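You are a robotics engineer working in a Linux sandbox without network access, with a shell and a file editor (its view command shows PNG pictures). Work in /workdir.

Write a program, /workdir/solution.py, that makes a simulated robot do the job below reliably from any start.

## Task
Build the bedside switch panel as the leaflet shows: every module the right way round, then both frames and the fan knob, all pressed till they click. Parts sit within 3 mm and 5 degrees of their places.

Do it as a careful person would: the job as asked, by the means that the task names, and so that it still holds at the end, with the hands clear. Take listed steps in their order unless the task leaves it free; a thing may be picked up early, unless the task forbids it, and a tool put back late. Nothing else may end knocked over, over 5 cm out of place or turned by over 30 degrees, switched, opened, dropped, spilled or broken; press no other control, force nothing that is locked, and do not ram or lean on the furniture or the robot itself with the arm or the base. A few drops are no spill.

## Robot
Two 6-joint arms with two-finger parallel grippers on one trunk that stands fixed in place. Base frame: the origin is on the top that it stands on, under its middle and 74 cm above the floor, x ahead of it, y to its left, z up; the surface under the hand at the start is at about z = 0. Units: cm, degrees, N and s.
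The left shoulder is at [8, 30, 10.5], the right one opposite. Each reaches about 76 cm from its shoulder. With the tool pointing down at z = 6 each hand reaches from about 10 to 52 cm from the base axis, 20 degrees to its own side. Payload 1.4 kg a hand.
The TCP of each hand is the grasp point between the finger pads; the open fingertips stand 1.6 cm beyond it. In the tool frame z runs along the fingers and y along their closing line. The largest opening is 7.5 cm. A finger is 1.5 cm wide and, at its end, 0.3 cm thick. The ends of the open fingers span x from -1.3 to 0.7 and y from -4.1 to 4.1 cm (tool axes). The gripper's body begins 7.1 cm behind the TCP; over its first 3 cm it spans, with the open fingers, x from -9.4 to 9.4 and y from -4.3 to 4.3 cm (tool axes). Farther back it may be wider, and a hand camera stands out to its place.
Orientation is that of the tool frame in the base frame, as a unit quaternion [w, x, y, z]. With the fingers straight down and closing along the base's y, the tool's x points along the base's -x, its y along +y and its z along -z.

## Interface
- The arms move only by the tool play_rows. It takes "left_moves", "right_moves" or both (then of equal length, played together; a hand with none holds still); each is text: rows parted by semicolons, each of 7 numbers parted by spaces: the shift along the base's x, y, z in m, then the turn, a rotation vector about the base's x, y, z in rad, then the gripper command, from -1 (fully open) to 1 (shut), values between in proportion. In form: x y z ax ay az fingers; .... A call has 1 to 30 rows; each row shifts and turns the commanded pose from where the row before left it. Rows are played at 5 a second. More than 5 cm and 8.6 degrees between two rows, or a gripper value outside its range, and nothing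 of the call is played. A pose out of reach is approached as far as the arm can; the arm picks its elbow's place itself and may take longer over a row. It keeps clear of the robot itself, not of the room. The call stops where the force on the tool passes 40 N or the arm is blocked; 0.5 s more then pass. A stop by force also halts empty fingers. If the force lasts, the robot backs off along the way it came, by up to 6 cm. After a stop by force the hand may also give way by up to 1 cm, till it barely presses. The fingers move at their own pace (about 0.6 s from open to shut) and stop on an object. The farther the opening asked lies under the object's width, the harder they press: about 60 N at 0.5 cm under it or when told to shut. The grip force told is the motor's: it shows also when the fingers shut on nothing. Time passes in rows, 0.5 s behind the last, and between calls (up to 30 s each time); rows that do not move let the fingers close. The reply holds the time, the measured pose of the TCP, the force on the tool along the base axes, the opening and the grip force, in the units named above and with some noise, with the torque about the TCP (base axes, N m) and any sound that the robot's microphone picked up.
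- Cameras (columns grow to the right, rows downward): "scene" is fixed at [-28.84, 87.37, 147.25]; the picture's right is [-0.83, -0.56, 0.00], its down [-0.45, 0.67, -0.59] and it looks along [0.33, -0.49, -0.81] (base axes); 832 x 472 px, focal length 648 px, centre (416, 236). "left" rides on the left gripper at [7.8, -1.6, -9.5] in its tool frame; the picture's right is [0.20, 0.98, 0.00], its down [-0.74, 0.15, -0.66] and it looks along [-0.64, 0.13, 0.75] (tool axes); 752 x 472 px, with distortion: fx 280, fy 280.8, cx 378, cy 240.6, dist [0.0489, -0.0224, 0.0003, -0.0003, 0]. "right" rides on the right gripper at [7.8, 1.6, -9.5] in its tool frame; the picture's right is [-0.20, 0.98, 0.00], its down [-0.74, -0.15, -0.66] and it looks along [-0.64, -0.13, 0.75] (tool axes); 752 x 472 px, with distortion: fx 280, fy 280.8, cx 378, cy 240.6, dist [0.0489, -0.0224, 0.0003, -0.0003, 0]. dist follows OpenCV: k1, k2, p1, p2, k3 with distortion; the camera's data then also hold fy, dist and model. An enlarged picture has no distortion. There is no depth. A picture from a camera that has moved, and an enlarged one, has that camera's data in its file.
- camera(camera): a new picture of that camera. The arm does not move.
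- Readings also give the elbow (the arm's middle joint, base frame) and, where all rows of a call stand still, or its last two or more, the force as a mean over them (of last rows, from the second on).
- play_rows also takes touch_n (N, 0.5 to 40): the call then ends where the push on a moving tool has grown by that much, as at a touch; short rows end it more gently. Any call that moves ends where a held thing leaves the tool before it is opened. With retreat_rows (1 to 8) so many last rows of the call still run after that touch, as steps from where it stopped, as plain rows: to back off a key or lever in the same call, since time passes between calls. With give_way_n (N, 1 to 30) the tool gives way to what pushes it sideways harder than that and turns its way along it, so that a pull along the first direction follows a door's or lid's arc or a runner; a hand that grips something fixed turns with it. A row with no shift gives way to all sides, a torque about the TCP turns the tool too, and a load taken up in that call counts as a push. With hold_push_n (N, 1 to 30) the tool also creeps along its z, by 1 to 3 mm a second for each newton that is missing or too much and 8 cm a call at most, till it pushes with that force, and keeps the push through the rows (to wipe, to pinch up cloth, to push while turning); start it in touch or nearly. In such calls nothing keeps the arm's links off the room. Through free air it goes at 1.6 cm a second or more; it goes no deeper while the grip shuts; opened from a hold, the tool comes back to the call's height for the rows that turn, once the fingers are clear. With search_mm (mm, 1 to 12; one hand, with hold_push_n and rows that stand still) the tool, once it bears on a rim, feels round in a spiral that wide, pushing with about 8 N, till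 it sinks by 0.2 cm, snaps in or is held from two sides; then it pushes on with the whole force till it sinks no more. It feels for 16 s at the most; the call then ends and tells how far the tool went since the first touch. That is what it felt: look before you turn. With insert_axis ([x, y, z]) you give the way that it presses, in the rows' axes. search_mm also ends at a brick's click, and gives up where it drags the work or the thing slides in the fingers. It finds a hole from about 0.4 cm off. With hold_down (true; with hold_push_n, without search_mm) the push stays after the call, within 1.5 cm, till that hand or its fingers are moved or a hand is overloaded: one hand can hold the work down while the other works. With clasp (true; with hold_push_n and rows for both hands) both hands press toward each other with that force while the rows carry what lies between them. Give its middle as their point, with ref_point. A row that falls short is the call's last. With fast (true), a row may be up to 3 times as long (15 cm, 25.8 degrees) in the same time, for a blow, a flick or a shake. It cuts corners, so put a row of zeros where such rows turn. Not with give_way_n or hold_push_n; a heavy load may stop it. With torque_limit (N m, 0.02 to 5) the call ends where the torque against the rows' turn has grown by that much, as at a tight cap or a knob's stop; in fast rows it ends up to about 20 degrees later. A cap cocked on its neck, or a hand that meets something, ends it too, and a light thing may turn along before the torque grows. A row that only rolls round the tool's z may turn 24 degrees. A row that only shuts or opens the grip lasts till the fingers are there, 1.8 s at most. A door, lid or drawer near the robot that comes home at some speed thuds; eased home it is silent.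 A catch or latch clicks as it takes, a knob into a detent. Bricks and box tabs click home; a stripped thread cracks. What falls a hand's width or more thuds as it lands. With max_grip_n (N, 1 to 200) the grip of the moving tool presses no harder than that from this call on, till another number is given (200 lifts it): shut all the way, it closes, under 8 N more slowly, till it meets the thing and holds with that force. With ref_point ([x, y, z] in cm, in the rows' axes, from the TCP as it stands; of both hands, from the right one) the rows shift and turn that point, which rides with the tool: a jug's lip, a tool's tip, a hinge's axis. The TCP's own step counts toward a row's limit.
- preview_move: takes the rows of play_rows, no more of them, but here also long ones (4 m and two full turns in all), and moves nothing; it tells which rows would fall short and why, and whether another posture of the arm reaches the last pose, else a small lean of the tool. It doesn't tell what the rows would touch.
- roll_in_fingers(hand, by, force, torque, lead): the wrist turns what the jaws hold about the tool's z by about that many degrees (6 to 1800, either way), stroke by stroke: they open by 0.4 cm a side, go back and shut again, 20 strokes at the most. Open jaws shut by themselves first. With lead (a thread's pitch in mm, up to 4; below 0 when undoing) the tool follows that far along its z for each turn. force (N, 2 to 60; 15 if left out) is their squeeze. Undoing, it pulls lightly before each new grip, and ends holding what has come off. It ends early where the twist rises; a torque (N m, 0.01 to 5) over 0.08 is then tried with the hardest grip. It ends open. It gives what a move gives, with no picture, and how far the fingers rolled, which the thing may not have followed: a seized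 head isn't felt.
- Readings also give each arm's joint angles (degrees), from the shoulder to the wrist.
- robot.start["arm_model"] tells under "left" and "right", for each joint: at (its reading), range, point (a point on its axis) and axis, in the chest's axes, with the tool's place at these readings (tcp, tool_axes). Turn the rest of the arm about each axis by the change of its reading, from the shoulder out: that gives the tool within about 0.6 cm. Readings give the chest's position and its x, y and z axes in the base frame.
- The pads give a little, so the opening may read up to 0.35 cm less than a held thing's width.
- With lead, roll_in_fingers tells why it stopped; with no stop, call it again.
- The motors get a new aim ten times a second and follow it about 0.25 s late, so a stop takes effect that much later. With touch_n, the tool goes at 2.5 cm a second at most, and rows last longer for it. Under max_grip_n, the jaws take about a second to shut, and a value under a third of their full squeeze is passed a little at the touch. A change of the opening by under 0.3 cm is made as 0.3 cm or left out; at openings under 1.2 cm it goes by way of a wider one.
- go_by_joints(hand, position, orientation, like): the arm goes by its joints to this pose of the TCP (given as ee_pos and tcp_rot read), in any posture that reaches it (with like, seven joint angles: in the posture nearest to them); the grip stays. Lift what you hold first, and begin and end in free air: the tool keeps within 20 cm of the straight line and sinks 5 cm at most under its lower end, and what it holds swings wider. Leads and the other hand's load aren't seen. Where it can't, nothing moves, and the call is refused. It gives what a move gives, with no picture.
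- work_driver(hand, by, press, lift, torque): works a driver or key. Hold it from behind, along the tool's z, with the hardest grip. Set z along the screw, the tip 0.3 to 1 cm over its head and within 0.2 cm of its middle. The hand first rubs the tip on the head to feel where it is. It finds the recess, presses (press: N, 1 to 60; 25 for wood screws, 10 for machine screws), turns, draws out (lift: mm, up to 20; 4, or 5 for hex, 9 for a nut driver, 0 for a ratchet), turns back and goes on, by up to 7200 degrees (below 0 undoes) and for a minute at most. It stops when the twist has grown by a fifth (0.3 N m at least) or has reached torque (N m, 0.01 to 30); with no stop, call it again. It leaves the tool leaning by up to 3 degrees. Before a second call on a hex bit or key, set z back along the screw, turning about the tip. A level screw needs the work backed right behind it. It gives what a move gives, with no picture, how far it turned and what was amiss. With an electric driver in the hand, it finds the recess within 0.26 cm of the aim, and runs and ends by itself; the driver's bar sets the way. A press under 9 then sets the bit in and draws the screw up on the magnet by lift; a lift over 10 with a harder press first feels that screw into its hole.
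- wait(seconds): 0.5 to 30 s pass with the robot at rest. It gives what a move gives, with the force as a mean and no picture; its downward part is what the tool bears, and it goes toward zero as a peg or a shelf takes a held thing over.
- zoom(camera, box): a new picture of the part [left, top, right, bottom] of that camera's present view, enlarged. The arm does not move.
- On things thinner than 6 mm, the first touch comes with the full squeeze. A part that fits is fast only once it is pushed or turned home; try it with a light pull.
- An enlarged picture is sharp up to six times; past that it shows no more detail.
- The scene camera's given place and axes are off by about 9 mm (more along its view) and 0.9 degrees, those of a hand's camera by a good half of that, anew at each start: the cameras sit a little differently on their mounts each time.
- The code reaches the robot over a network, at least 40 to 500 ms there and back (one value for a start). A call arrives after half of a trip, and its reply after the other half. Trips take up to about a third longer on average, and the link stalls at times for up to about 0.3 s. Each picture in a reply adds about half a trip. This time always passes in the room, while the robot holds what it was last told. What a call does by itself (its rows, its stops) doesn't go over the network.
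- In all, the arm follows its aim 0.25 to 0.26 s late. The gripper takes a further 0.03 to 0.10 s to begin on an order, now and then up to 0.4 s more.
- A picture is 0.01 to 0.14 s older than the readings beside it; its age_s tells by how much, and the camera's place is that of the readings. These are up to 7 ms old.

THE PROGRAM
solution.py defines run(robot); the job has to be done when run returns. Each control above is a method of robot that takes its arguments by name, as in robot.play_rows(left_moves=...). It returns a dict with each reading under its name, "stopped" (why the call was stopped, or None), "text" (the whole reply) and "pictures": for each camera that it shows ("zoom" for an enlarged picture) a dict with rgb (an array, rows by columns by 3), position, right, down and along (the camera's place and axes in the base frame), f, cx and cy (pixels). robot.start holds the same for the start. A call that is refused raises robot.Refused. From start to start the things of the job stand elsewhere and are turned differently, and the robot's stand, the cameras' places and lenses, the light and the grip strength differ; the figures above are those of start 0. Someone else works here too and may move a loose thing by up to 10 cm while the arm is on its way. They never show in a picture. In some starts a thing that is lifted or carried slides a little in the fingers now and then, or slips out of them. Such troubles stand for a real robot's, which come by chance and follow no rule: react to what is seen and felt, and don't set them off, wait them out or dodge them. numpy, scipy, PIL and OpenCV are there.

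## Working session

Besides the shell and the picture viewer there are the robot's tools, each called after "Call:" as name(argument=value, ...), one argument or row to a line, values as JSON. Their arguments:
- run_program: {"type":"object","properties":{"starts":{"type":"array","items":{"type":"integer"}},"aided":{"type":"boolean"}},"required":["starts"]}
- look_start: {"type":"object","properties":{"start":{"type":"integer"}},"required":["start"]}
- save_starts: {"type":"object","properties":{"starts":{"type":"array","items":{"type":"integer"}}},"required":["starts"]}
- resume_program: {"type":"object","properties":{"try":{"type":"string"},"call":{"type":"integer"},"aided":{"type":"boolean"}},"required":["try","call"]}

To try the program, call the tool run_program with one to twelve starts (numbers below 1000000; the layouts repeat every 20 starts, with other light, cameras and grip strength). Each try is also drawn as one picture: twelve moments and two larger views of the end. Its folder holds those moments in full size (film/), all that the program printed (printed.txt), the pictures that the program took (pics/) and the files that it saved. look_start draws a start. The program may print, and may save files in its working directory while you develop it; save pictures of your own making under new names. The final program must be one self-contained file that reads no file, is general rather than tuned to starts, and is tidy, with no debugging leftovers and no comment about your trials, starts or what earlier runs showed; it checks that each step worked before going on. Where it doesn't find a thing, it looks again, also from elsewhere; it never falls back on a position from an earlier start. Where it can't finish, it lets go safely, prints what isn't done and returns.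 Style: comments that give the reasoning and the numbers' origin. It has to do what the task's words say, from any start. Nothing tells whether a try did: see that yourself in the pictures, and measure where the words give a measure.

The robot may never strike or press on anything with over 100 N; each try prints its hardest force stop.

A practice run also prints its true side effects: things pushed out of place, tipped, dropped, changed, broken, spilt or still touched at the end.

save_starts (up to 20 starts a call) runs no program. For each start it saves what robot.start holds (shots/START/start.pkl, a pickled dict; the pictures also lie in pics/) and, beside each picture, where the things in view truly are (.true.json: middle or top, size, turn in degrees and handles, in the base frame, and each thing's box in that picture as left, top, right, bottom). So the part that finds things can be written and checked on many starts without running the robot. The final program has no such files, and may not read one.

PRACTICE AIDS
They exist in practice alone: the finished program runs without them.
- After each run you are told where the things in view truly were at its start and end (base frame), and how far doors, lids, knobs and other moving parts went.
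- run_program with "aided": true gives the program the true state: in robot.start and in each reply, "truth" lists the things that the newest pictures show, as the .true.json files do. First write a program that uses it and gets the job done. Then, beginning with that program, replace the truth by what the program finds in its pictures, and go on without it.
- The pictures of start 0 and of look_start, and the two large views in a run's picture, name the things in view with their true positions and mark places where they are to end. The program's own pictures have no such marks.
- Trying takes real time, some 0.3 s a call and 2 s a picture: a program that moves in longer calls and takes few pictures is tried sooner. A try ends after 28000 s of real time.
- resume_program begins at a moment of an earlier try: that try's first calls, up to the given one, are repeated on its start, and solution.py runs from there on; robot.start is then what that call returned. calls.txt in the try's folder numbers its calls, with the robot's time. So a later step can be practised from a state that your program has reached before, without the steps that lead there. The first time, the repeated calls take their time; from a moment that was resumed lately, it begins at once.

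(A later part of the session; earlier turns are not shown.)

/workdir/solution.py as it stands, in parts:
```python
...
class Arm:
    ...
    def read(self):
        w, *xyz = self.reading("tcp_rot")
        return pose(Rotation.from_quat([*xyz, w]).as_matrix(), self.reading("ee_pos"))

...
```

```bash
cd /workdir && ls && wc -l src/*.py && cat mk.sh && ./mk.sh && python3 -c "import ast;ast.parse(open('solution.py').read())" && wc -l solution.py
```

```text
dev
dev.txt
mk.sh
pics
runs
shots
solution.py
src
src_013
src_016
src_017
src_018
src_018pre
start0
tile.py
tmp
  150 src/p1_geometry.py
  143 src/p2_models.py
  258 src/p3_vision.py
  198 src/p4_calib.py
  279 src/p5_parts.py
  304 src/p6_motion.py
  166 src/p7_plan.py
  425 src/p8_job.py
 1923 total
#!/bin/bash
# dev build: mk.sh [extra dev files]
cd /workdir; cat src/p[1-8]*.py dev/rec.py dev/hooks.py "$@" > solution.py && python3 -c "import solution"
2014 solution.py
```

Call:
run_program(
  starts=[4,6,8,10,11,14,16,18,0,1,9,12],
  aided=true,
)

```text
start 4: the program ran to its end; ended at 674 s after 429 calls; force stops 1, the hardest at 40 N; side effects: none; picture: runs/019_start4/film.png
truly, at the start (base frame, cm): switch panel middle [33.8, -2.2, 2.1], turned -94.0 degrees; lamp switch middle [33.7, 31.7, 2.5], turned -89.0 degrees; fan regulator middle [33.9, -27.5, 3.0], turned -90.0 degrees; privacy switch middle [25.8, 24.6, 2.5], turned -89.0 degrees; lamp switch middle [27.1, 16.7, 1.8], turned -156.0 degrees; charger module middle [25.7, 31.6, 2.5], turned -89.0 degrees; service switch middle [28.3, -29.7, 1.8], turned 71.0 degrees; blank module middle [33.9, 17.2, 2.5], turned -89.0 degrees; lamp switch middle [29.9, -18.9, 1.8], turned 178.0 degrees; socket module middle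 [33.8, 24.4, 2.5], turned -89.0 degrees; cover frame middle [43.3, 24.8, 2.1], turned -89.0 degrees; cover frame middle [43.4, -25.5, 2.1], turned -90.0 degrees; fan knob middle [25.9, -18.5, 1.7], turned -90.0 degrees; parts board middle [34.8, 24.7, 0.8], turned -89.0 degrees; parts board middle [34.9, -25.5, 0.8], turned -90.0 degrees; leaflet middle [60.9, 7.6, 13.3], turned -95.0 degrees
truly, at the end (base frame, cm): switch panel middle [33.8, -2.2, 2.1], turned -94.0 degrees; lamp switch middle [38.5, 3.0, 3.7], turned -94.0 degrees; lamp switch middle [38.3, 0.8, 3.7], turned -94.0 degrees; fan regulator middle [38.1, -2.5, 4.2], turned -93.0 degrees; privacy switch middle [37.8, -5.8, 3.7], turned -93.0 degrees; lamp switch middle [29.4, -3.1, 3.7], turned -93.0 degrees; charger module middle [29.9, 3.6, 3.7], turned -94.0 degrees; service switch middle [29.7, 1.4, 3.7], turned -93.0 degrees; blank module middle [29.6, -0.9, 3.7], turned -94.0 degrees; lamp switch middle [37.7, -8.0, 3.7], turned -94.0 degrees; socket module middle [29.2, -6.4, 3.7], turned -94.0 degrees; cover frame middle [38.1, -2.5, 4.5], turned -94.0 degrees; cover frame middle [29.5, -2.0, 4.5], turned 86.0 degrees; fan knob middle [38.1, -2.5, 6.2], turned 177.0 degrees; parts board middle [34.8, 24.7, 0.8], turned -89.0 degrees; parts board middle [34.9, -25.5, 0.8], turned -90.0 degrees

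start 6: the program ran to its end; ended at 777 s after 414 calls; force stops 0; side effects: none; picture: runs/019_start6/film.png
truly, at the start (base frame, cm): switch panel middle [27.8, -0.9, 2.1], turned -97.0 degrees; lamp switch middle [23.8, -32.7, 1.8], turned -174.0 degrees; lamp switch middle [33.9, 30.5, 2.5], turned -90.0 degrees; fan regulator middle [33.0, -34.7, 3.0], turned -161.0 degrees; privacy switch middle [25.9, 23.5, 2.5], turned -90.0 degrees; lamp switch middle [25.9, 16.5, 2.5], turned -90.0 degrees; charger module middle [24.5, 32.1, 1.8], turned -136.0 degrees; service switch middle [26.1, -25.7, 2.5], turned -92.0 degrees; blank module middle [33.9, 16.0, 2.5], turned -90.0 degrees; lamp switch middle [37.8, -17.0, 1.8], turned -167.0 degrees; socket module middle [33.9, 23.2, 2.5], turned -90.0 degrees; cover frame middle [43.4, 23.5, 2.1], turned -90.0 degrees; cover frame middle [43.6, -26.2, 2.1], turned -92.0 degrees; fan knob middle [22.9, -21.3, 1.7], turned -64.0 degrees; parts board middle [35.1, -25.9, 0.8], turned -92.0 degrees; parts board middle [34.9, 23.5, 0.8], turned -90.0 degrees
truly, at the end (base frame, cm): switch panel middle [27.8, -0.9, 2.1], turned -97.0 degrees; lamp switch middle [31.4, -7.0, 3.7], turned -97.0 degrees; lamp switch middle [32.7, 4.1, 3.7], turned -97.0 degrees; fan regulator middle [32.1, -1.5, 4.2], turned -97.0 degrees; privacy switch middle [31.6, -4.8, 3.7], turned -97.0 degrees; lamp switch middle [32.4, 1.9, 3.7], turned -97.0 degrees; charger module middle [24.1, 5.1, 3.7], turned -97.0 degrees; service switch middle [24.0, 2.9, 3.7], turned -97.0 degrees; blank module middle [23.6, 0.7, 3.7], turned -97.0 degrees; lamp switch middle [23.4, -1.5, 3.7], turned -97.0 degrees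; socket module middle [23.0, -4.8, 3.7], turned -97.0 degrees; cover frame middle [32.1, -1.5, 4.5], turned -97.0 degrees; cover frame middle [23.5, -0.4, 4.5], turned 83.0 degrees; fan knob middle [32.1, -1.5, 6.2], turned 125.0 degrees; parts board middle [35.1, -25.9, 0.8], turned -92.0 degrees; parts board middle [34.9, 23.5, 0.8], turned -90.0 degrees

start 8: the program ran to its end; ended at 779 s after 470 calls; force stops 0; side effects: none; picture: runs/019_start8/film.png
truly, at the start (base frame, cm): switch panel middle [29.2, -0.4, 2.1], turned -93.0 degrees; lamp switch middle [28.3, -35.7, 1.8], turned 45.0 degrees; lamp switch middle [34.4, 32.5, 1.8], turned -73.0 degrees; fan regulator middle [31.0, -27.2, 3.0], turned 169.0 degrees; privacy switch middle [25.9, 23.5, 2.5], turned -90.0 degrees; charger module middle [25.9, 30.5, 2.5], turned -90.0 degrees; service switch middle [24.2, -26.5, 1.8], turned -107.0 degrees; blank module middle [32.1, 16.7, 1.8], turned 147.0 degrees; lamp switch middle [34.1, -19.0, 2.5], turned -90.0 degrees; socket module middle [32.4, 26.3, 2.5], turned -156.0 degrees; cover frame middle [43.4, 23.5, 2.1], turned -90.0 degrees; cover frame middle [43.6, -26.0, 2.1], turned -90.0 degrees; fan knob middle [24.0, -15.3, 1.7], turned -47.0 degrees; parts board middle [35.1, -26.0, 0.8], turned -90.0 degrees; parts board middle [34.9, 23.5, 0.8], turned -90.0 degrees; leaflet middle [60.4, -1.6, 13.3], turned -92.0 degrees
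truly, at the end (base frame, cm): switch panel middle [29.2, -0.4, 2.1], turned -93.0 degrees; lamp switch middle [33.2, -6.2, 3.7], turned -92.0 degrees; lamp switch middle [24.9, -1.3, 3.7], turned -93.0 degrees; fan regulator middle [33.5, -0.6, 4.2], turned -93.0 degrees; privacy switch middle [33.3, -4.0, 3.7], turned -93.0 degrees; lamp switch middle [33.7, 4.9, 3.7], turned -93.0 degrees; service switch middle [25.1, 3.1, 3.7], turned -93.0 degrees; blank module middle [24.9, 0.9, 3.7], turned 87.0 degrees; lamp switch middle [33.7, 2.7, 3.7], turned -93.0 degrees; socket module middle [24.7, -4.7, 3.7], turned -93.0 degrees; cover frame middle [33.5, -0.6, 4.5], turned -93.0 degrees; cover frame middle [24.9, -0.2, 4.5], turned 88.0 degrees; fan knob middle [33.5, -0.6, 6.2], turned -154.0 degrees; parts board middle [35.1, -26.0, 0.8], turned -90.0 degrees; parts board middle [34.9, 23.5, 0.8], turned -90.0 degrees

start 10: the program ran to its end; ended at 683 s after 418 calls; force stops 0; side effects: none; picture: runs/019_start10/film.png
truly, at the start (base frame, cm): switch panel middle [34.0, -9.1, 2.1], turned 91.0 degrees; lamp switch middle [25.9, -43.1, 1.8], turned 84.0 degrees; lamp switch middle [33.9, 20.5, 2.5], turned -90.0 degrees; fan regulator middle [29.0, -30.6, 3.0], turned -91.0 degrees; privacy switch middle [25.9, 13.5, 2.5], turned -90.0 degrees; lamp switch middle [24.0, 6.2, 1.8], turned 20.0 degrees; charger module middle [24.2, 22.7, 1.8], turned 134.0 degrees; service switch middle [29.0, -37.9, 1.8], turned -57.0 degrees; blank module middle [33.9, 6.0, 2.5], turned -90.0 degrees; lamp switch middle [37.6, -26.4, 1.8], turned 86.0 degrees; socket module middle [34.9, 13.6, 2.5], turned -157.0 degrees; cover frame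 middle [43.4, 13.5, 2.1], turned -90.0 degrees; cover frame middle [44.5, -33.2, 2.1], turned -91.0 degrees; fan knob middle [23.8, -24.9, 1.7], turned -68.0 degrees; parts board middle [36.0, -33.0, 0.8], turned -91.0 degrees; parts board middle [34.9, 13.5, 0.8], turned -90.0 degrees
truly, at the end (base frame, cm): switch panel middle [34.0, -9.1, 2.1], turned 91.0 degrees; lamp switch middle [38.3, -7.9, 3.7], turned 91.0 degrees; lamp switch middle [29.8, -12.6, 3.7], turned 91.0 degrees; fan regulator middle [29.7, -9.2, 4.2], turned 91.0 degrees; privacy switch middle [29.7, -5.9, 3.7], turned 91.0 degrees; lamp switch middle [29.8, -14.8, 3.7], turned 91.0 degrees; charger module middle [38.4, -14.6, 3.7], turned 91.0 degrees; service switch middle [38.3, -12.4, 3.7], turned 91.0 degrees; blank module middle [38.3, -10.1, 3.7], turned -89.0 degrees; lamp switch middle [29.6, -3.7, 3.7], turned 91.0 degrees; socket module middle [38.2, -4.6, 3.7], turned 91.0 degrees; cover frame middle [29.7, -9.2, 4.5], turned -89.0 degrees; cover frame middle [38.3, -9.0, 4.5], turned -89.0 degrees; fan knob middle [29.7, -9.2, 6.2], turned 39.0 degrees; parts board middle [36.0, -33.0, 0.8], turned -91.0 degrees; parts board middle [34.9, 13.5, 0.8], turned -90.0 degrees

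start 11: the program ran to its end; ended at 761 s after 432 calls; force stops 0; side effects: none; picture: runs/019_start11/film.png
truly, at the start (base frame, cm): switch panel middle [32.3, -6.4, 2.1], turned -91.0 degrees; lamp switch middle [19.0, -38.2, 1.8], turned 176.0 degrees; fan regulator middle [29.1, -33.8, 3.0], turned 71.0 degrees; privacy switch middle [20.8, 18.2, 2.5], turned -94.0 degrees; lamp switch middle [20.2, 11.2, 2.5], turned -94.0 degrees; charger module middle [20.0, 22.8, 1.8], turned -68.0 degrees; service switch middle [23.9, -33.0, 1.8], turned 5.0 degrees; blank module middle [28.2, 10.1, 2.5], turned -94.0 degrees; lamp switch middle [28.9, -23.5, 2.5], turned -90.0 degrees; socket module middle [29.6, 17.1, 2.5], turned -4.0 degrees; cover frame middle [38.2, 16.9, 2.1], turned -94.0 degrees; cover frame middle [38.4, -30.5, 2.1], turned -90.0 degrees; fan knob middle [17.8, -21.4, 1.7], turned 139.0 degrees; parts board middle [29.9, -30.5, 0.8], turned -90.0 degrees; parts board middle [29.7, 17.5, 0.8], turned -94.0 degrees; leaflet middle [58.1, -12.0, 13.3], turned -90.0 degrees
truly, at the end (base frame, cm): switch panel middle [32.3, -6.4, 2.1], turned -91.0 degrees; lamp switch middle [28.0, -7.4, 3.7], turned -91.0 degrees; lamp switch middle [36.5, -12.1, 3.7], turned -91.0 degrees; fan regulator middle [36.6, -6.5, 4.2], turned -91.0 degrees; privacy switch middle [36.5, -9.8, 3.7], turned -91.0 degrees; lamp switch middle [36.8, -1.0, 3.7], turned -91.0 degrees; charger module middle [28.2, -0.8, 3.7], turned -91.0 degrees; service switch middle [28.1, -3.0, 3.7], turned -91.0 degrees; blank module middle [28.1, -5.2, 3.7], turned -91.0 degrees; lamp switch middle [36.7, -3.2, 3.7], turned -91.0 degrees; socket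 module middle [27.9, -10.7, 3.7], turned -91.0 degrees; cover frame middle [36.6, -6.5, 4.5], turned -91.0 degrees; cover frame middle [28.0, -6.3, 4.5], turned -91.0 degrees; fan knob middle [36.6, -6.5, 6.2], turned -164.0 degrees; parts board middle [29.9, -30.5, 0.8], turned -90.0 degrees; parts board middle [29.8, 17.5, 0.8], turned -94.0 degrees

start 14: the program ran to its end; ended at 671 s after 429 calls; force stops 0; side effects: none; picture: runs/019_start14/film.png
truly, at the start (base frame, cm): switch panel middle [35.9, 2.6, 2.1], turned -2.0 degrees; lamp switch middle [28.0, -29.2, 1.8], turned 25.0 degrees; lamp switch middle [33.9, 35.5, 2.5], turned -90.0 degrees; fan regulator middle [33.3, -23.0, 3.0], turned -93.0 degrees; privacy switch middle [25.9, 28.5, 2.5], turned -90.0 degrees; charger module middle [23.1, 33.7, 1.8], turned -93.0 degrees; service switch middle [25.4, -20.6, 2.5], turned -93.0 degrees; blank module middle [33.9, 21.0, 2.5], turned -90.0 degrees; lamp switch middle [37.8, -17.3, 1.8], turned -10.0 degrees; socket module middle [34.8, 30.6, 2.5], turned -78.0 degrees; cover frame middle [43.4, 28.5, 2.1], turned -90.0 degrees; cover frame middle [42.9, -21.5, 2.1], turned -93.0 degrees; fan knob middle [28.4, -13.6, 1.7], turned -6.0 degrees; parts board middle [34.9, 28.5, 0.8], turned -90.0 degrees; parts board middle [34.4, -21.1, 0.8], turned -93.0 degrees; leaflet middle [59.9, 6.5, 13.3], turned -91.0 degrees
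truly, at the end (base frame, cm): switch panel middle [35.9, 2.6, 2.1], turned -2.0 degrees; lamp switch middle [36.9, -1.7, 3.7], turned -2.0 degrees; lamp switch middle [32.7, 7.0, 3.7], turned -2.0 degrees; fan regulator middle [36.0, 6.9, 4.2], turned -1.0 degrees; privacy switch middle [39.4, 6.9, 3.7], turned -1.0 degrees; lamp switch middle [41.6, 6.8, 3.7], turned -1.0 degrees; charger module middle [30.3, -1.5, 3.7], turned -2.0 degrees; service switch middle [32.5, -1.6, 3.7], turned -2.0 degrees; blank module middle [34.7, -1.6, 3.7], turned -2.0 degrees; lamp switch middle [30.5, 7.1, 3.7], turned -2.0 degrees; socket module middle [40.2, -1.8, 3.7], turned -2.0 degrees; cover frame middle [36.0, 6.9, 4.5], turned 178.0 degrees; cover frame middle [35.8, -1.7, 4.5], turned 178.0 degrees; fan knob middle [36.0, 6.9, 6.2], turned 36.0 degrees; parts board middle [35.0, 28.5, 0.8], turned -90.0 degrees; parts board middle [34.4, -21.0, 0.8], turned -93.0 degrees

start 16: the program ran to its end; ended at 610 s after 395 calls; force stops 0; side effects: none; picture: runs/019_start16/film.png
truly, at the start (base frame, cm): switch panel middle [33.9, 4.9, 2.1], turned -94.0 degrees; lamp switch middle [25.6, -28.9, 2.5], turned -98.0 degrees; lamp switch middle [33.9, 35.5, 2.5], turned -90.0 degrees; fan regulator middle [34.0, -26.1, 3.0], turned -112.0 degrees; privacy switch middle [25.9, 28.5, 2.5], turned -90.0 degrees; lamp switch middle [25.9, 21.5, 2.5], turned -90.0 degrees; charger module middle [28.3, 35.9, 1.8], turned 173.0 degrees; service switch middle [27.8, -24.5, 1.8], turned 66.0 degrees; blank module middle [33.9, 21.0, 2.5], turned -90.0 degrees; lamp switch middle [35.4, -16.1, 2.5], turned -98.0 degrees; socket module middle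 [33.9, 28.2, 2.5], turned -90.0 degrees; cover frame middle [43.4, 28.5, 2.1], turned -90.0 degrees; cover frame middle [43.9, -24.3, 2.1], turned -98.0 degrees; fan knob middle [21.6, -9.1, 0.9], turned 64.0 degrees; parts board middle [34.9, 28.5, 0.8], turned -90.0 degrees; parts board middle [35.5, -23.2, 0.8], turned -98.0 degrees
truly, at the end (base frame, cm): switch panel middle [33.9, 4.9, 2.1], turned -94.0 degrees; lamp switch middle [29.5, 4.1, 3.7], turned -94.0 degrees; lamp switch middle [38.6, 10.2, 3.7], turned -94.0 degrees; fan regulator middle [38.2, 4.6, 4.2], turned -94.0 degrees; privacy switch middle [37.9, 1.3, 3.7], turned -94.0 degrees; lamp switch middle [38.5, 7.9, 3.7], turned -94.0 degrees; charger module middle [30.0, 10.8, 3.7], turned -94.0 degrees; service switch middle [29.9, 8.6, 3.7], turned -94.0 degrees; blank module middle [29.8, 6.3, 3.7], turned -94.0 degrees; lamp switch middle [37.8, -0.9, 3.7], turned -94.0 degrees; socket module middle [29.3, 0.8, 3.7], turned -94.0 degrees; cover frame middle [38.2, 4.6, 4.5], turned 86.0 degrees; cover frame middle [29.6, 5.2, 4.5], turned -94.0 degrees; fan knob middle [38.2, 4.6, 6.2], turned 90.0 degrees; parts board middle [34.9, 28.5, 0.8], turned -90.0 degrees; parts board middle [35.5, -23.2, 0.8], turned -98.0 degrees

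start 18: the program ran to its end; ended at 872 s after 472 calls; force stops 0; side effects: none; picture: runs/019_start18/film.png
truly, at the start (base frame, cm): switch panel middle [33.3, 3.2, 2.1], turned -89.0 degrees; lamp switch middle [23.2, -28.1, 1.8], turned 166.0 degrees; lamp switch middle [33.5, 38.7, 1.8], turned -125.0 degrees; fan regulator middle [34.2, -23.4, 3.0], turned -93.0 degrees; privacy switch middle [26.4, 28.0, 1.8], turned 3.0 degrees; charger module middle [25.0, 38.6, 1.8], turned 155.0 degrees; service switch middle [26.3, -20.9, 2.5], turned -93.0 degrees; blank module middle [37.1, 22.9, 1.8], turned -163.0 degrees; lamp switch middle [36.4, -16.4, 1.8], turned 41.0 degrees; socket module middle [31.9, 30.0, 2.5], turned 122.0 degrees; cover frame middle [43.8, 30.6, 2.1], turned -85.0 degrees; cover frame middle [43.8, -22.0, 2.1], turned -93.0 degrees; fan knob middle [29.2, -12.9, 1.7], turned -125.0 degrees; parts board middle [35.4, 29.9, 0.8], turned -85.0 degrees; parts board middle [35.3, -21.5, 0.8], turned -93.0 degrees; leaflet middle [62.1, 3.8, 13.3], turned -89.0 degrees
truly, at the end (base frame, cm): switch panel middle [33.3, 3.2, 2.1], turned -89.0 degrees; lamp switch middle [37.5, 8.9, 3.7], turned -89.0 degrees; lamp switch middle [29.0, 2.0, 3.7], turned -89.0 degrees; fan regulator middle [37.6, 3.3, 4.2], turned -89.0 degrees; privacy switch middle [37.7, 0.0, 3.7], turned -89.0 degrees; lamp switch middle [37.6, 6.6, 3.7], turned -89.0 degrees; charger module middle [28.9, 8.7, 3.7], turned -89.0 degrees; service switch middle [29.0, 6.5, 3.7], turned -89.0 degrees; blank module middle [29.0, 4.3, 3.7], turned 91.0 degrees; lamp switch middle [37.8, -2.2, 3.7], turned -89.0 degrees; socket module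 middle [29.1, -1.3, 3.7], turned -89.0 degrees; cover frame middle [37.6, 3.3, 4.5], turned -89.0 degrees; cover frame middle [29.0, 3.2, 4.5], turned -89.0 degrees; fan knob middle [37.6, 3.3, 6.2], turned 129.0 degrees; parts board middle [35.3, 29.9, 0.8], turned -85.0 degrees; parts board middle [35.3, -21.5, 0.8], turned -93.0 degrees

start 0: the program ran to its end; ended at 777 s after 481 calls; force stops 0; side effects: none; picture: runs/019_start0/film.png
truly, at the start (base frame, cm): switch panel middle [32.8, 4.7, 2.1], turned -94.0 degrees; lamp switch middle [30.0, -31.3, 1.8], turned -161.0 degrees; lamp switch middle [33.1, 36.7, 1.8], turned -60.0 degrees; fan regulator middle [33.9, -22.6, 3.0], turned -90.0 degrees; privacy switch middle [25.0, 26.1, 1.8], turned -163.0 degrees; lamp switch middle [27.2, 21.6, 2.5], turned -90.0 degrees; charger module middle [25.8, 40.1, 1.7], turned 98.0 degrees; service switch middle [28.2, -22.4, 1.8], turned -73.0 degrees; blank module middle [34.1, 22.2, 1.8], turned -26.0 degrees; lamp switch middle [37.0, -12.1, 1.8], turned -159.0 degrees; socket module middle [34.5, 29.6, 2.5], turned -148.0 degrees; cover frame middle [44.7, 28.6, 2.1], turned -90.0 degrees; cover frame middle [43.4, -20.6, 2.1], turned -90.0 degrees; fan knob middle [27.8, -13.9, 1.7], turned 12.0 degrees; parts board middle [36.2, 28.6, 0.8], turned -90.0 degrees; parts board middle [34.9, -20.6, 0.8], turned -90.0 degrees
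truly, at the end (base frame, cm): switch panel middle [32.8, 4.7, 2.1], turned -94.0 degrees; lamp switch middle [28.4, 3.9, 3.7], turned -94.0 degrees; lamp switch middle [37.5, 10.0, 3.7], turned -94.0 degrees; fan regulator middle [37.1, 4.4, 4.2], turned -94.0 degrees; privacy switch middle [36.8, 1.1, 3.7], turned -94.0 degrees; lamp switch middle [37.3, 7.8, 3.7], turned -94.0 degrees; charger module middle [28.9, 10.6, 3.7], turned -95.0 degrees; service switch middle [28.7, 8.4, 3.7], turned -94.0 degrees; blank module middle [28.6, 6.2, 3.7], turned 86.0 degrees; lamp switch middle [36.7, -1.1, 3.7], turned -94.0 degrees; socket module middle [28.2, 0.6, 3.7], turned -95.0 degrees; cover frame middle [37.1, 4.4, 4.5], turned -94.0 degrees; cover frame middle [28.5, 5.0, 4.5], turned -94.0 degrees; fan knob middle [37.1, 4.4, 6.2], turned -40.0 degrees; parts board middle [36.3, 28.5, 0.8], turned -90.0 degrees; parts board middle [34.9, -20.6, 0.8], turned -90.0 degrees

start 1: the program ran to its end; ended at 637 s after 416 calls; force stops 0; side effects: none; picture: runs/019_start1/film.png
truly, at the start (base frame, cm): switch panel middle [28.6, -0.6, 2.1], turned -90.0 degrees; lamp switch middle [26.6, -29.0, 1.8], turned -118.0 degrees; lamp switch middle [33.9, 30.2, 2.5], turned -91.0 degrees; fan regulator middle [34.2, -25.8, 3.0], turned -91.0 degrees; privacy switch middle [25.0, 19.0, 1.8], turned 91.0 degrees; lamp switch middle [20.9, 14.0, 1.7], turned 166.0 degrees; charger module middle [24.1, 33.7, 1.8], turned -126.0 degrees; service switch middle [26.2, -23.7, 2.5], turned -91.0 degrees; blank module middle [31.7, 16.0, 1.8], turned 17.0 degrees; lamp switch middle [36.9, -18.7, 1.8], turned 49.0 degrees; socket module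 middle [33.8, 22.9, 2.5], turned -91.0 degrees; cover frame middle [43.3, 23.0, 2.1], turned -91.0 degrees; cover frame middle [43.7, -23.9, 2.1], turned -91.0 degrees; fan knob middle [21.2, -17.3, 1.3], turned -74.0 degrees; parts board middle [35.2, -23.8, 0.8], turned -91.0 degrees; parts board middle [34.8, 23.2, 0.8], turned -91.0 degrees
truly, at the end (base frame, cm): switch panel middle [28.6, -0.6, 2.1], turned -90.0 degrees; lamp switch middle [24.4, -1.7, 3.7], turned -90.0 degrees; lamp switch middle [32.9, 2.8, 3.7], turned -90.0 degrees; fan regulator middle [32.9, -0.6, 4.2], turned -90.0 degrees; privacy switch middle [33.0, -3.9, 3.7], turned -90.0 degrees; lamp switch middle [33.0, -6.1, 3.7], turned -90.0 degrees; charger module middle [24.3, 5.0, 3.7], turned -90.0 degrees; service switch middle [24.4, 2.8, 3.7], turned -90.0 degrees; blank module middle [24.3, 0.6, 3.7], turned 90.0 degrees; lamp switch middle [32.9, 5.0, 3.7], turned -90.0 degrees; socket module middle [24.3, -5.0, 3.7], turned -90.0 degrees; cover frame middle [32.9, -0.6, 4.5], turned -90.0 degrees; cover frame middle [24.3, -0.5, 4.5], turned 90.0 degrees; fan knob middle [32.9, -0.6, 6.2], turned -151.0 degrees; parts board middle [35.2, -23.8, 0.8], turned -91.0 degrees; parts board middle [34.8, 23.2, 0.8], turned -91.0 degrees

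start 9: the program ran to its end; ended at 669 s after 438 calls; force stops 0; side effects: none; picture: runs/019_start9/film.png
truly, at the start (base frame, cm): switch panel middle [29.4, 8.6, 2.1], turned -90.0 degrees; lamp switch middle [25.5, -24.2, 1.8], turned -150.0 degrees; lamp switch middle [30.8, 39.9, 1.8], turned -112.0 degrees; fan regulator middle [33.0, -24.3, 3.0], turned 161.0 degrees; privacy switch middle [26.4, 33.4, 2.5], turned -88.0 degrees; lamp switch middle [21.1, 27.7, 1.5], turned -168.0 degrees; charger module middle [23.7, 39.0, 1.8], turned -29.0 degrees; service switch middle [26.2, -17.3, 1.8], turned 62.0 degrees; blank module middle [37.7, 25.4, 1.8], turned -70.0 degrees; lamp switch middle [34.3, -8.8, 2.5], turned -95.0 degrees; socket module middle [34.4, 33.3, 2.5], turned -88.0 degrees; cover frame middle [43.9, 33.8, 2.1], turned -88.0 degrees; cover frame middle [43.2, -16.6, 2.1], turned -95.0 degrees; fan knob middle [26.4, -8.1, 1.7], turned -95.0 degrees; parts board middle [35.4, 33.6, 0.8], turned -88.0 degrees; parts board middle [34.7, -15.9, 0.8], turned -95.0 degrees
truly, at the end (base frame, cm): switch panel middle [29.4, 8.6, 2.1], turned -90.0 degrees; lamp switch middle [33.6, 3.0, 3.7], turned -90.0 degrees; lamp switch middle [33.6, 14.1, 3.7], turned -90.0 degrees; fan regulator middle [33.7, 8.6, 4.2], turned -90.0 degrees; privacy switch middle [33.6, 5.2, 3.7], turned -90.0 degrees; lamp switch middle [25.0, 7.5, 3.7], turned -90.0 degrees; charger module middle [25.0, 14.1, 3.7], turned -90.0 degrees; service switch middle [25.0, 11.9, 3.7], turned -90.0 degrees; blank module middle [25.0, 9.7, 3.7], turned -90.0 degrees; lamp switch middle [33.6, 11.9, 3.7], turned -90.0 degrees; socket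 module middle [25.1, 4.1, 3.7], turned -90.0 degrees; cover frame middle [33.7, 8.6, 4.5], turned -90.0 degrees; cover frame middle [25.1, 8.6, 4.5], turned -90.0 degrees; fan knob middle [33.7, 8.6, 6.2], turned 71.0 degrees; parts board middle [35.4, 33.6, 0.8], turned -88.0 degrees; parts board middle [34.7, -15.9, 0.8], turned -95.0 degrees

start 12: the program ran to its end; ended at 961 s after 522 calls; force stops 0; side effects: none; picture: runs/019_start12/film.png
truly, at the start (base frame, cm): switch panel middle [36.0, -1.1, 2.1], turned -82.0 degrees; lamp switch middle [27.7, -31.1, 1.8], turned 49.0 degrees; lamp switch middle [33.9, 30.5, 2.5], turned -90.0 degrees; fan regulator middle [33.8, -28.2, 3.0], turned -91.0 degrees; privacy switch middle [27.9, 23.1, 1.8], turned -157.0 degrees; lamp switch middle [24.1, 16.1, 1.8], turned 58.0 degrees; charger module middle [22.6, 33.1, 1.8], turned -169.0 degrees; service switch middle [23.5, -25.1, 1.8], turned -126.0 degrees; blank module middle [31.8, 16.6, 1.8], turned -117.0 degrees; lamp switch middle [32.2, -18.3, 1.8], turned -55.0 degrees; socket module middle [33.9, 23.2, 2.5], turned -90.0 degrees; cover frame middle [43.4, 23.5, 2.1], turned -90.0 degrees; cover frame middle [43.3, -26.3, 2.1], turned -91.0 degrees; fan knob middle [21.0, -16.7, 1.4], turned -121.0 degrees; parts board middle [34.8, -26.2, 0.8], turned -91.0 degrees; parts board middle [34.9, 23.5, 0.8], turned -90.0 degrees
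truly, at the end (base frame, cm): switch panel middle [36.0, -1.1, 2.1], turned -82.0 degrees; lamp switch middle [41.1, -6.0, 3.7], turned -82.0 degrees; lamp switch middle [39.8, 2.8, 3.7], turned -82.0 degrees; fan regulator middle [40.3, -0.5, 4.2], turned -81.0 degrees; privacy switch middle [40.8, -3.8, 3.7], turned -82.0 degrees; lamp switch middle [39.5, 5.0, 3.7], turned -82.0 degrees; charger module middle [31.0, 3.8, 3.7], turned -82.0 degrees; service switch middle [31.3, 1.6, 3.7], turned -81.0 degrees; blank module middle [31.6, -0.6, 3.7], turned 98.0 degrees; lamp switch middle [32.0, -2.8, 3.7], turned -82.0 degrees; socket module middle [32.4, -6.1, 3.7], turned -82.0 degrees; cover frame middle [40.3, -0.5, 4.5], turned -81.0 degrees; cover frame middle [31.8, -1.7, 4.5], turned -82.0 degrees; fan knob middle [40.3, -0.5, 6.2], turned 129.0 degrees; parts board middle [34.9, -26.2, 0.8], turned -91.0 degrees; parts board middle [34.9, 23.5, 0.8], turned -90.0 degrees
```

```bash
cd /workdir && export OMP_NUM_THREADS=1 && rm -rf src_019 && cp -r src src_019 && for s in 4 6 8 10 11 14 16 18 0 1 9 12; do echo "== $s: $(tail -n 2 runs/019_start$s/printed.txt | tr '\n' '|' | cut -c1-200)"; done; python3 tmp/ent.py 019 | tail -30
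```

```text
== 4: 
== 6: 
== 8: 
== 10: 
== 11: 
== 14: 
== 16: 
== 18: 
== 0: 
== 1: 
== 9: 
== 12: 
regulator 12 search 0 final h 0.3 0.3 0.4 0.4 0.4 0.5 0.5 0.6 0.7 0.7 0.8 0.9
socket 15 search 4 final h -0.1s 0.2 0.2 0.3 0.4 0.4 0.5 0.6 0.7 0.7 0.8 0.8 1.9s 2.0s 2.0s
frame 25 search 6 final h -0.1s -0.1s 0.1s 0.2 0.2 0.2 0.3 0.3 0.3s 0.3 0.3s 0.3 0.4 0.4 0.4 0.5 0.5 0.6 0.6 0.7 0.7 0.7 0.7 0.8 1.0s
knob 16 search 9 final h 0.1s 0.1s 0.1s 0.2 0.2 0.2 0.2s 0.2 0.3s 0.3 0.3 0.4 0.9s 1.1s 1.1s 1.1s
single 109 search 36 final h 0.6 0.6 0.7 0.7 0.7 0.7s 0.7 0.7 0.7 0.7 0.7 0.7 0.7 0.7s 0.7 0.7 0.7 0.7 0.7 0.7 0.8 0.8 0.8s 0.8s 0.8 0.8 0.8 0.8 0.8 0.9 0.9 0.9 1.9s 2.0s 2.1s 2.1s 3.3s
failed: [('0', 67, 'lamp', 0, 2.15), ('1', 100, 'lamp', 10, 2.09), ('4', 106, 'lamp', 10, 2.0), ('4', 118, 'lamp', 10, 1.97), ('6', 115, 'privacy', 10, 2.25), ('6', 393, 'knob', -5, 1.15), ('8', 447, 'knob', 0, 1.1), ('9', 389, 'frame', 10, 1.03), ('10', 139, 'privacy', 0, 2.01), ('11', 92, 'lamp', 10, 2.02), ('11', 126, 'privacy', 20, 2.14), ('11', 341, 'socket', 10, 1.97), ('12', 90, 'lamp', 15, 3.26), ('12', 135, 'lamp', 10, 2.14), ('12', 264, 'blank', 10, 2.22), ('12', 426, 'socket', 15, 2.02), ('12', 505, 'knob', 15, 1.11), ('14', 174, 'lamp', 0, 1.91), ('14', 335, 'socket', 10, 1.87), ('16', 70, 'lamp', 0, 2.01)]
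direct 122 rms last stage [0.05 0.04 2.46 0.16 0.21 0.15] stages 3.5 lean>25 0
search 55 rms last stage [0.14 0.09 2.4  0.27 0.44 0.15] stages 4.1 lean>25 0
```

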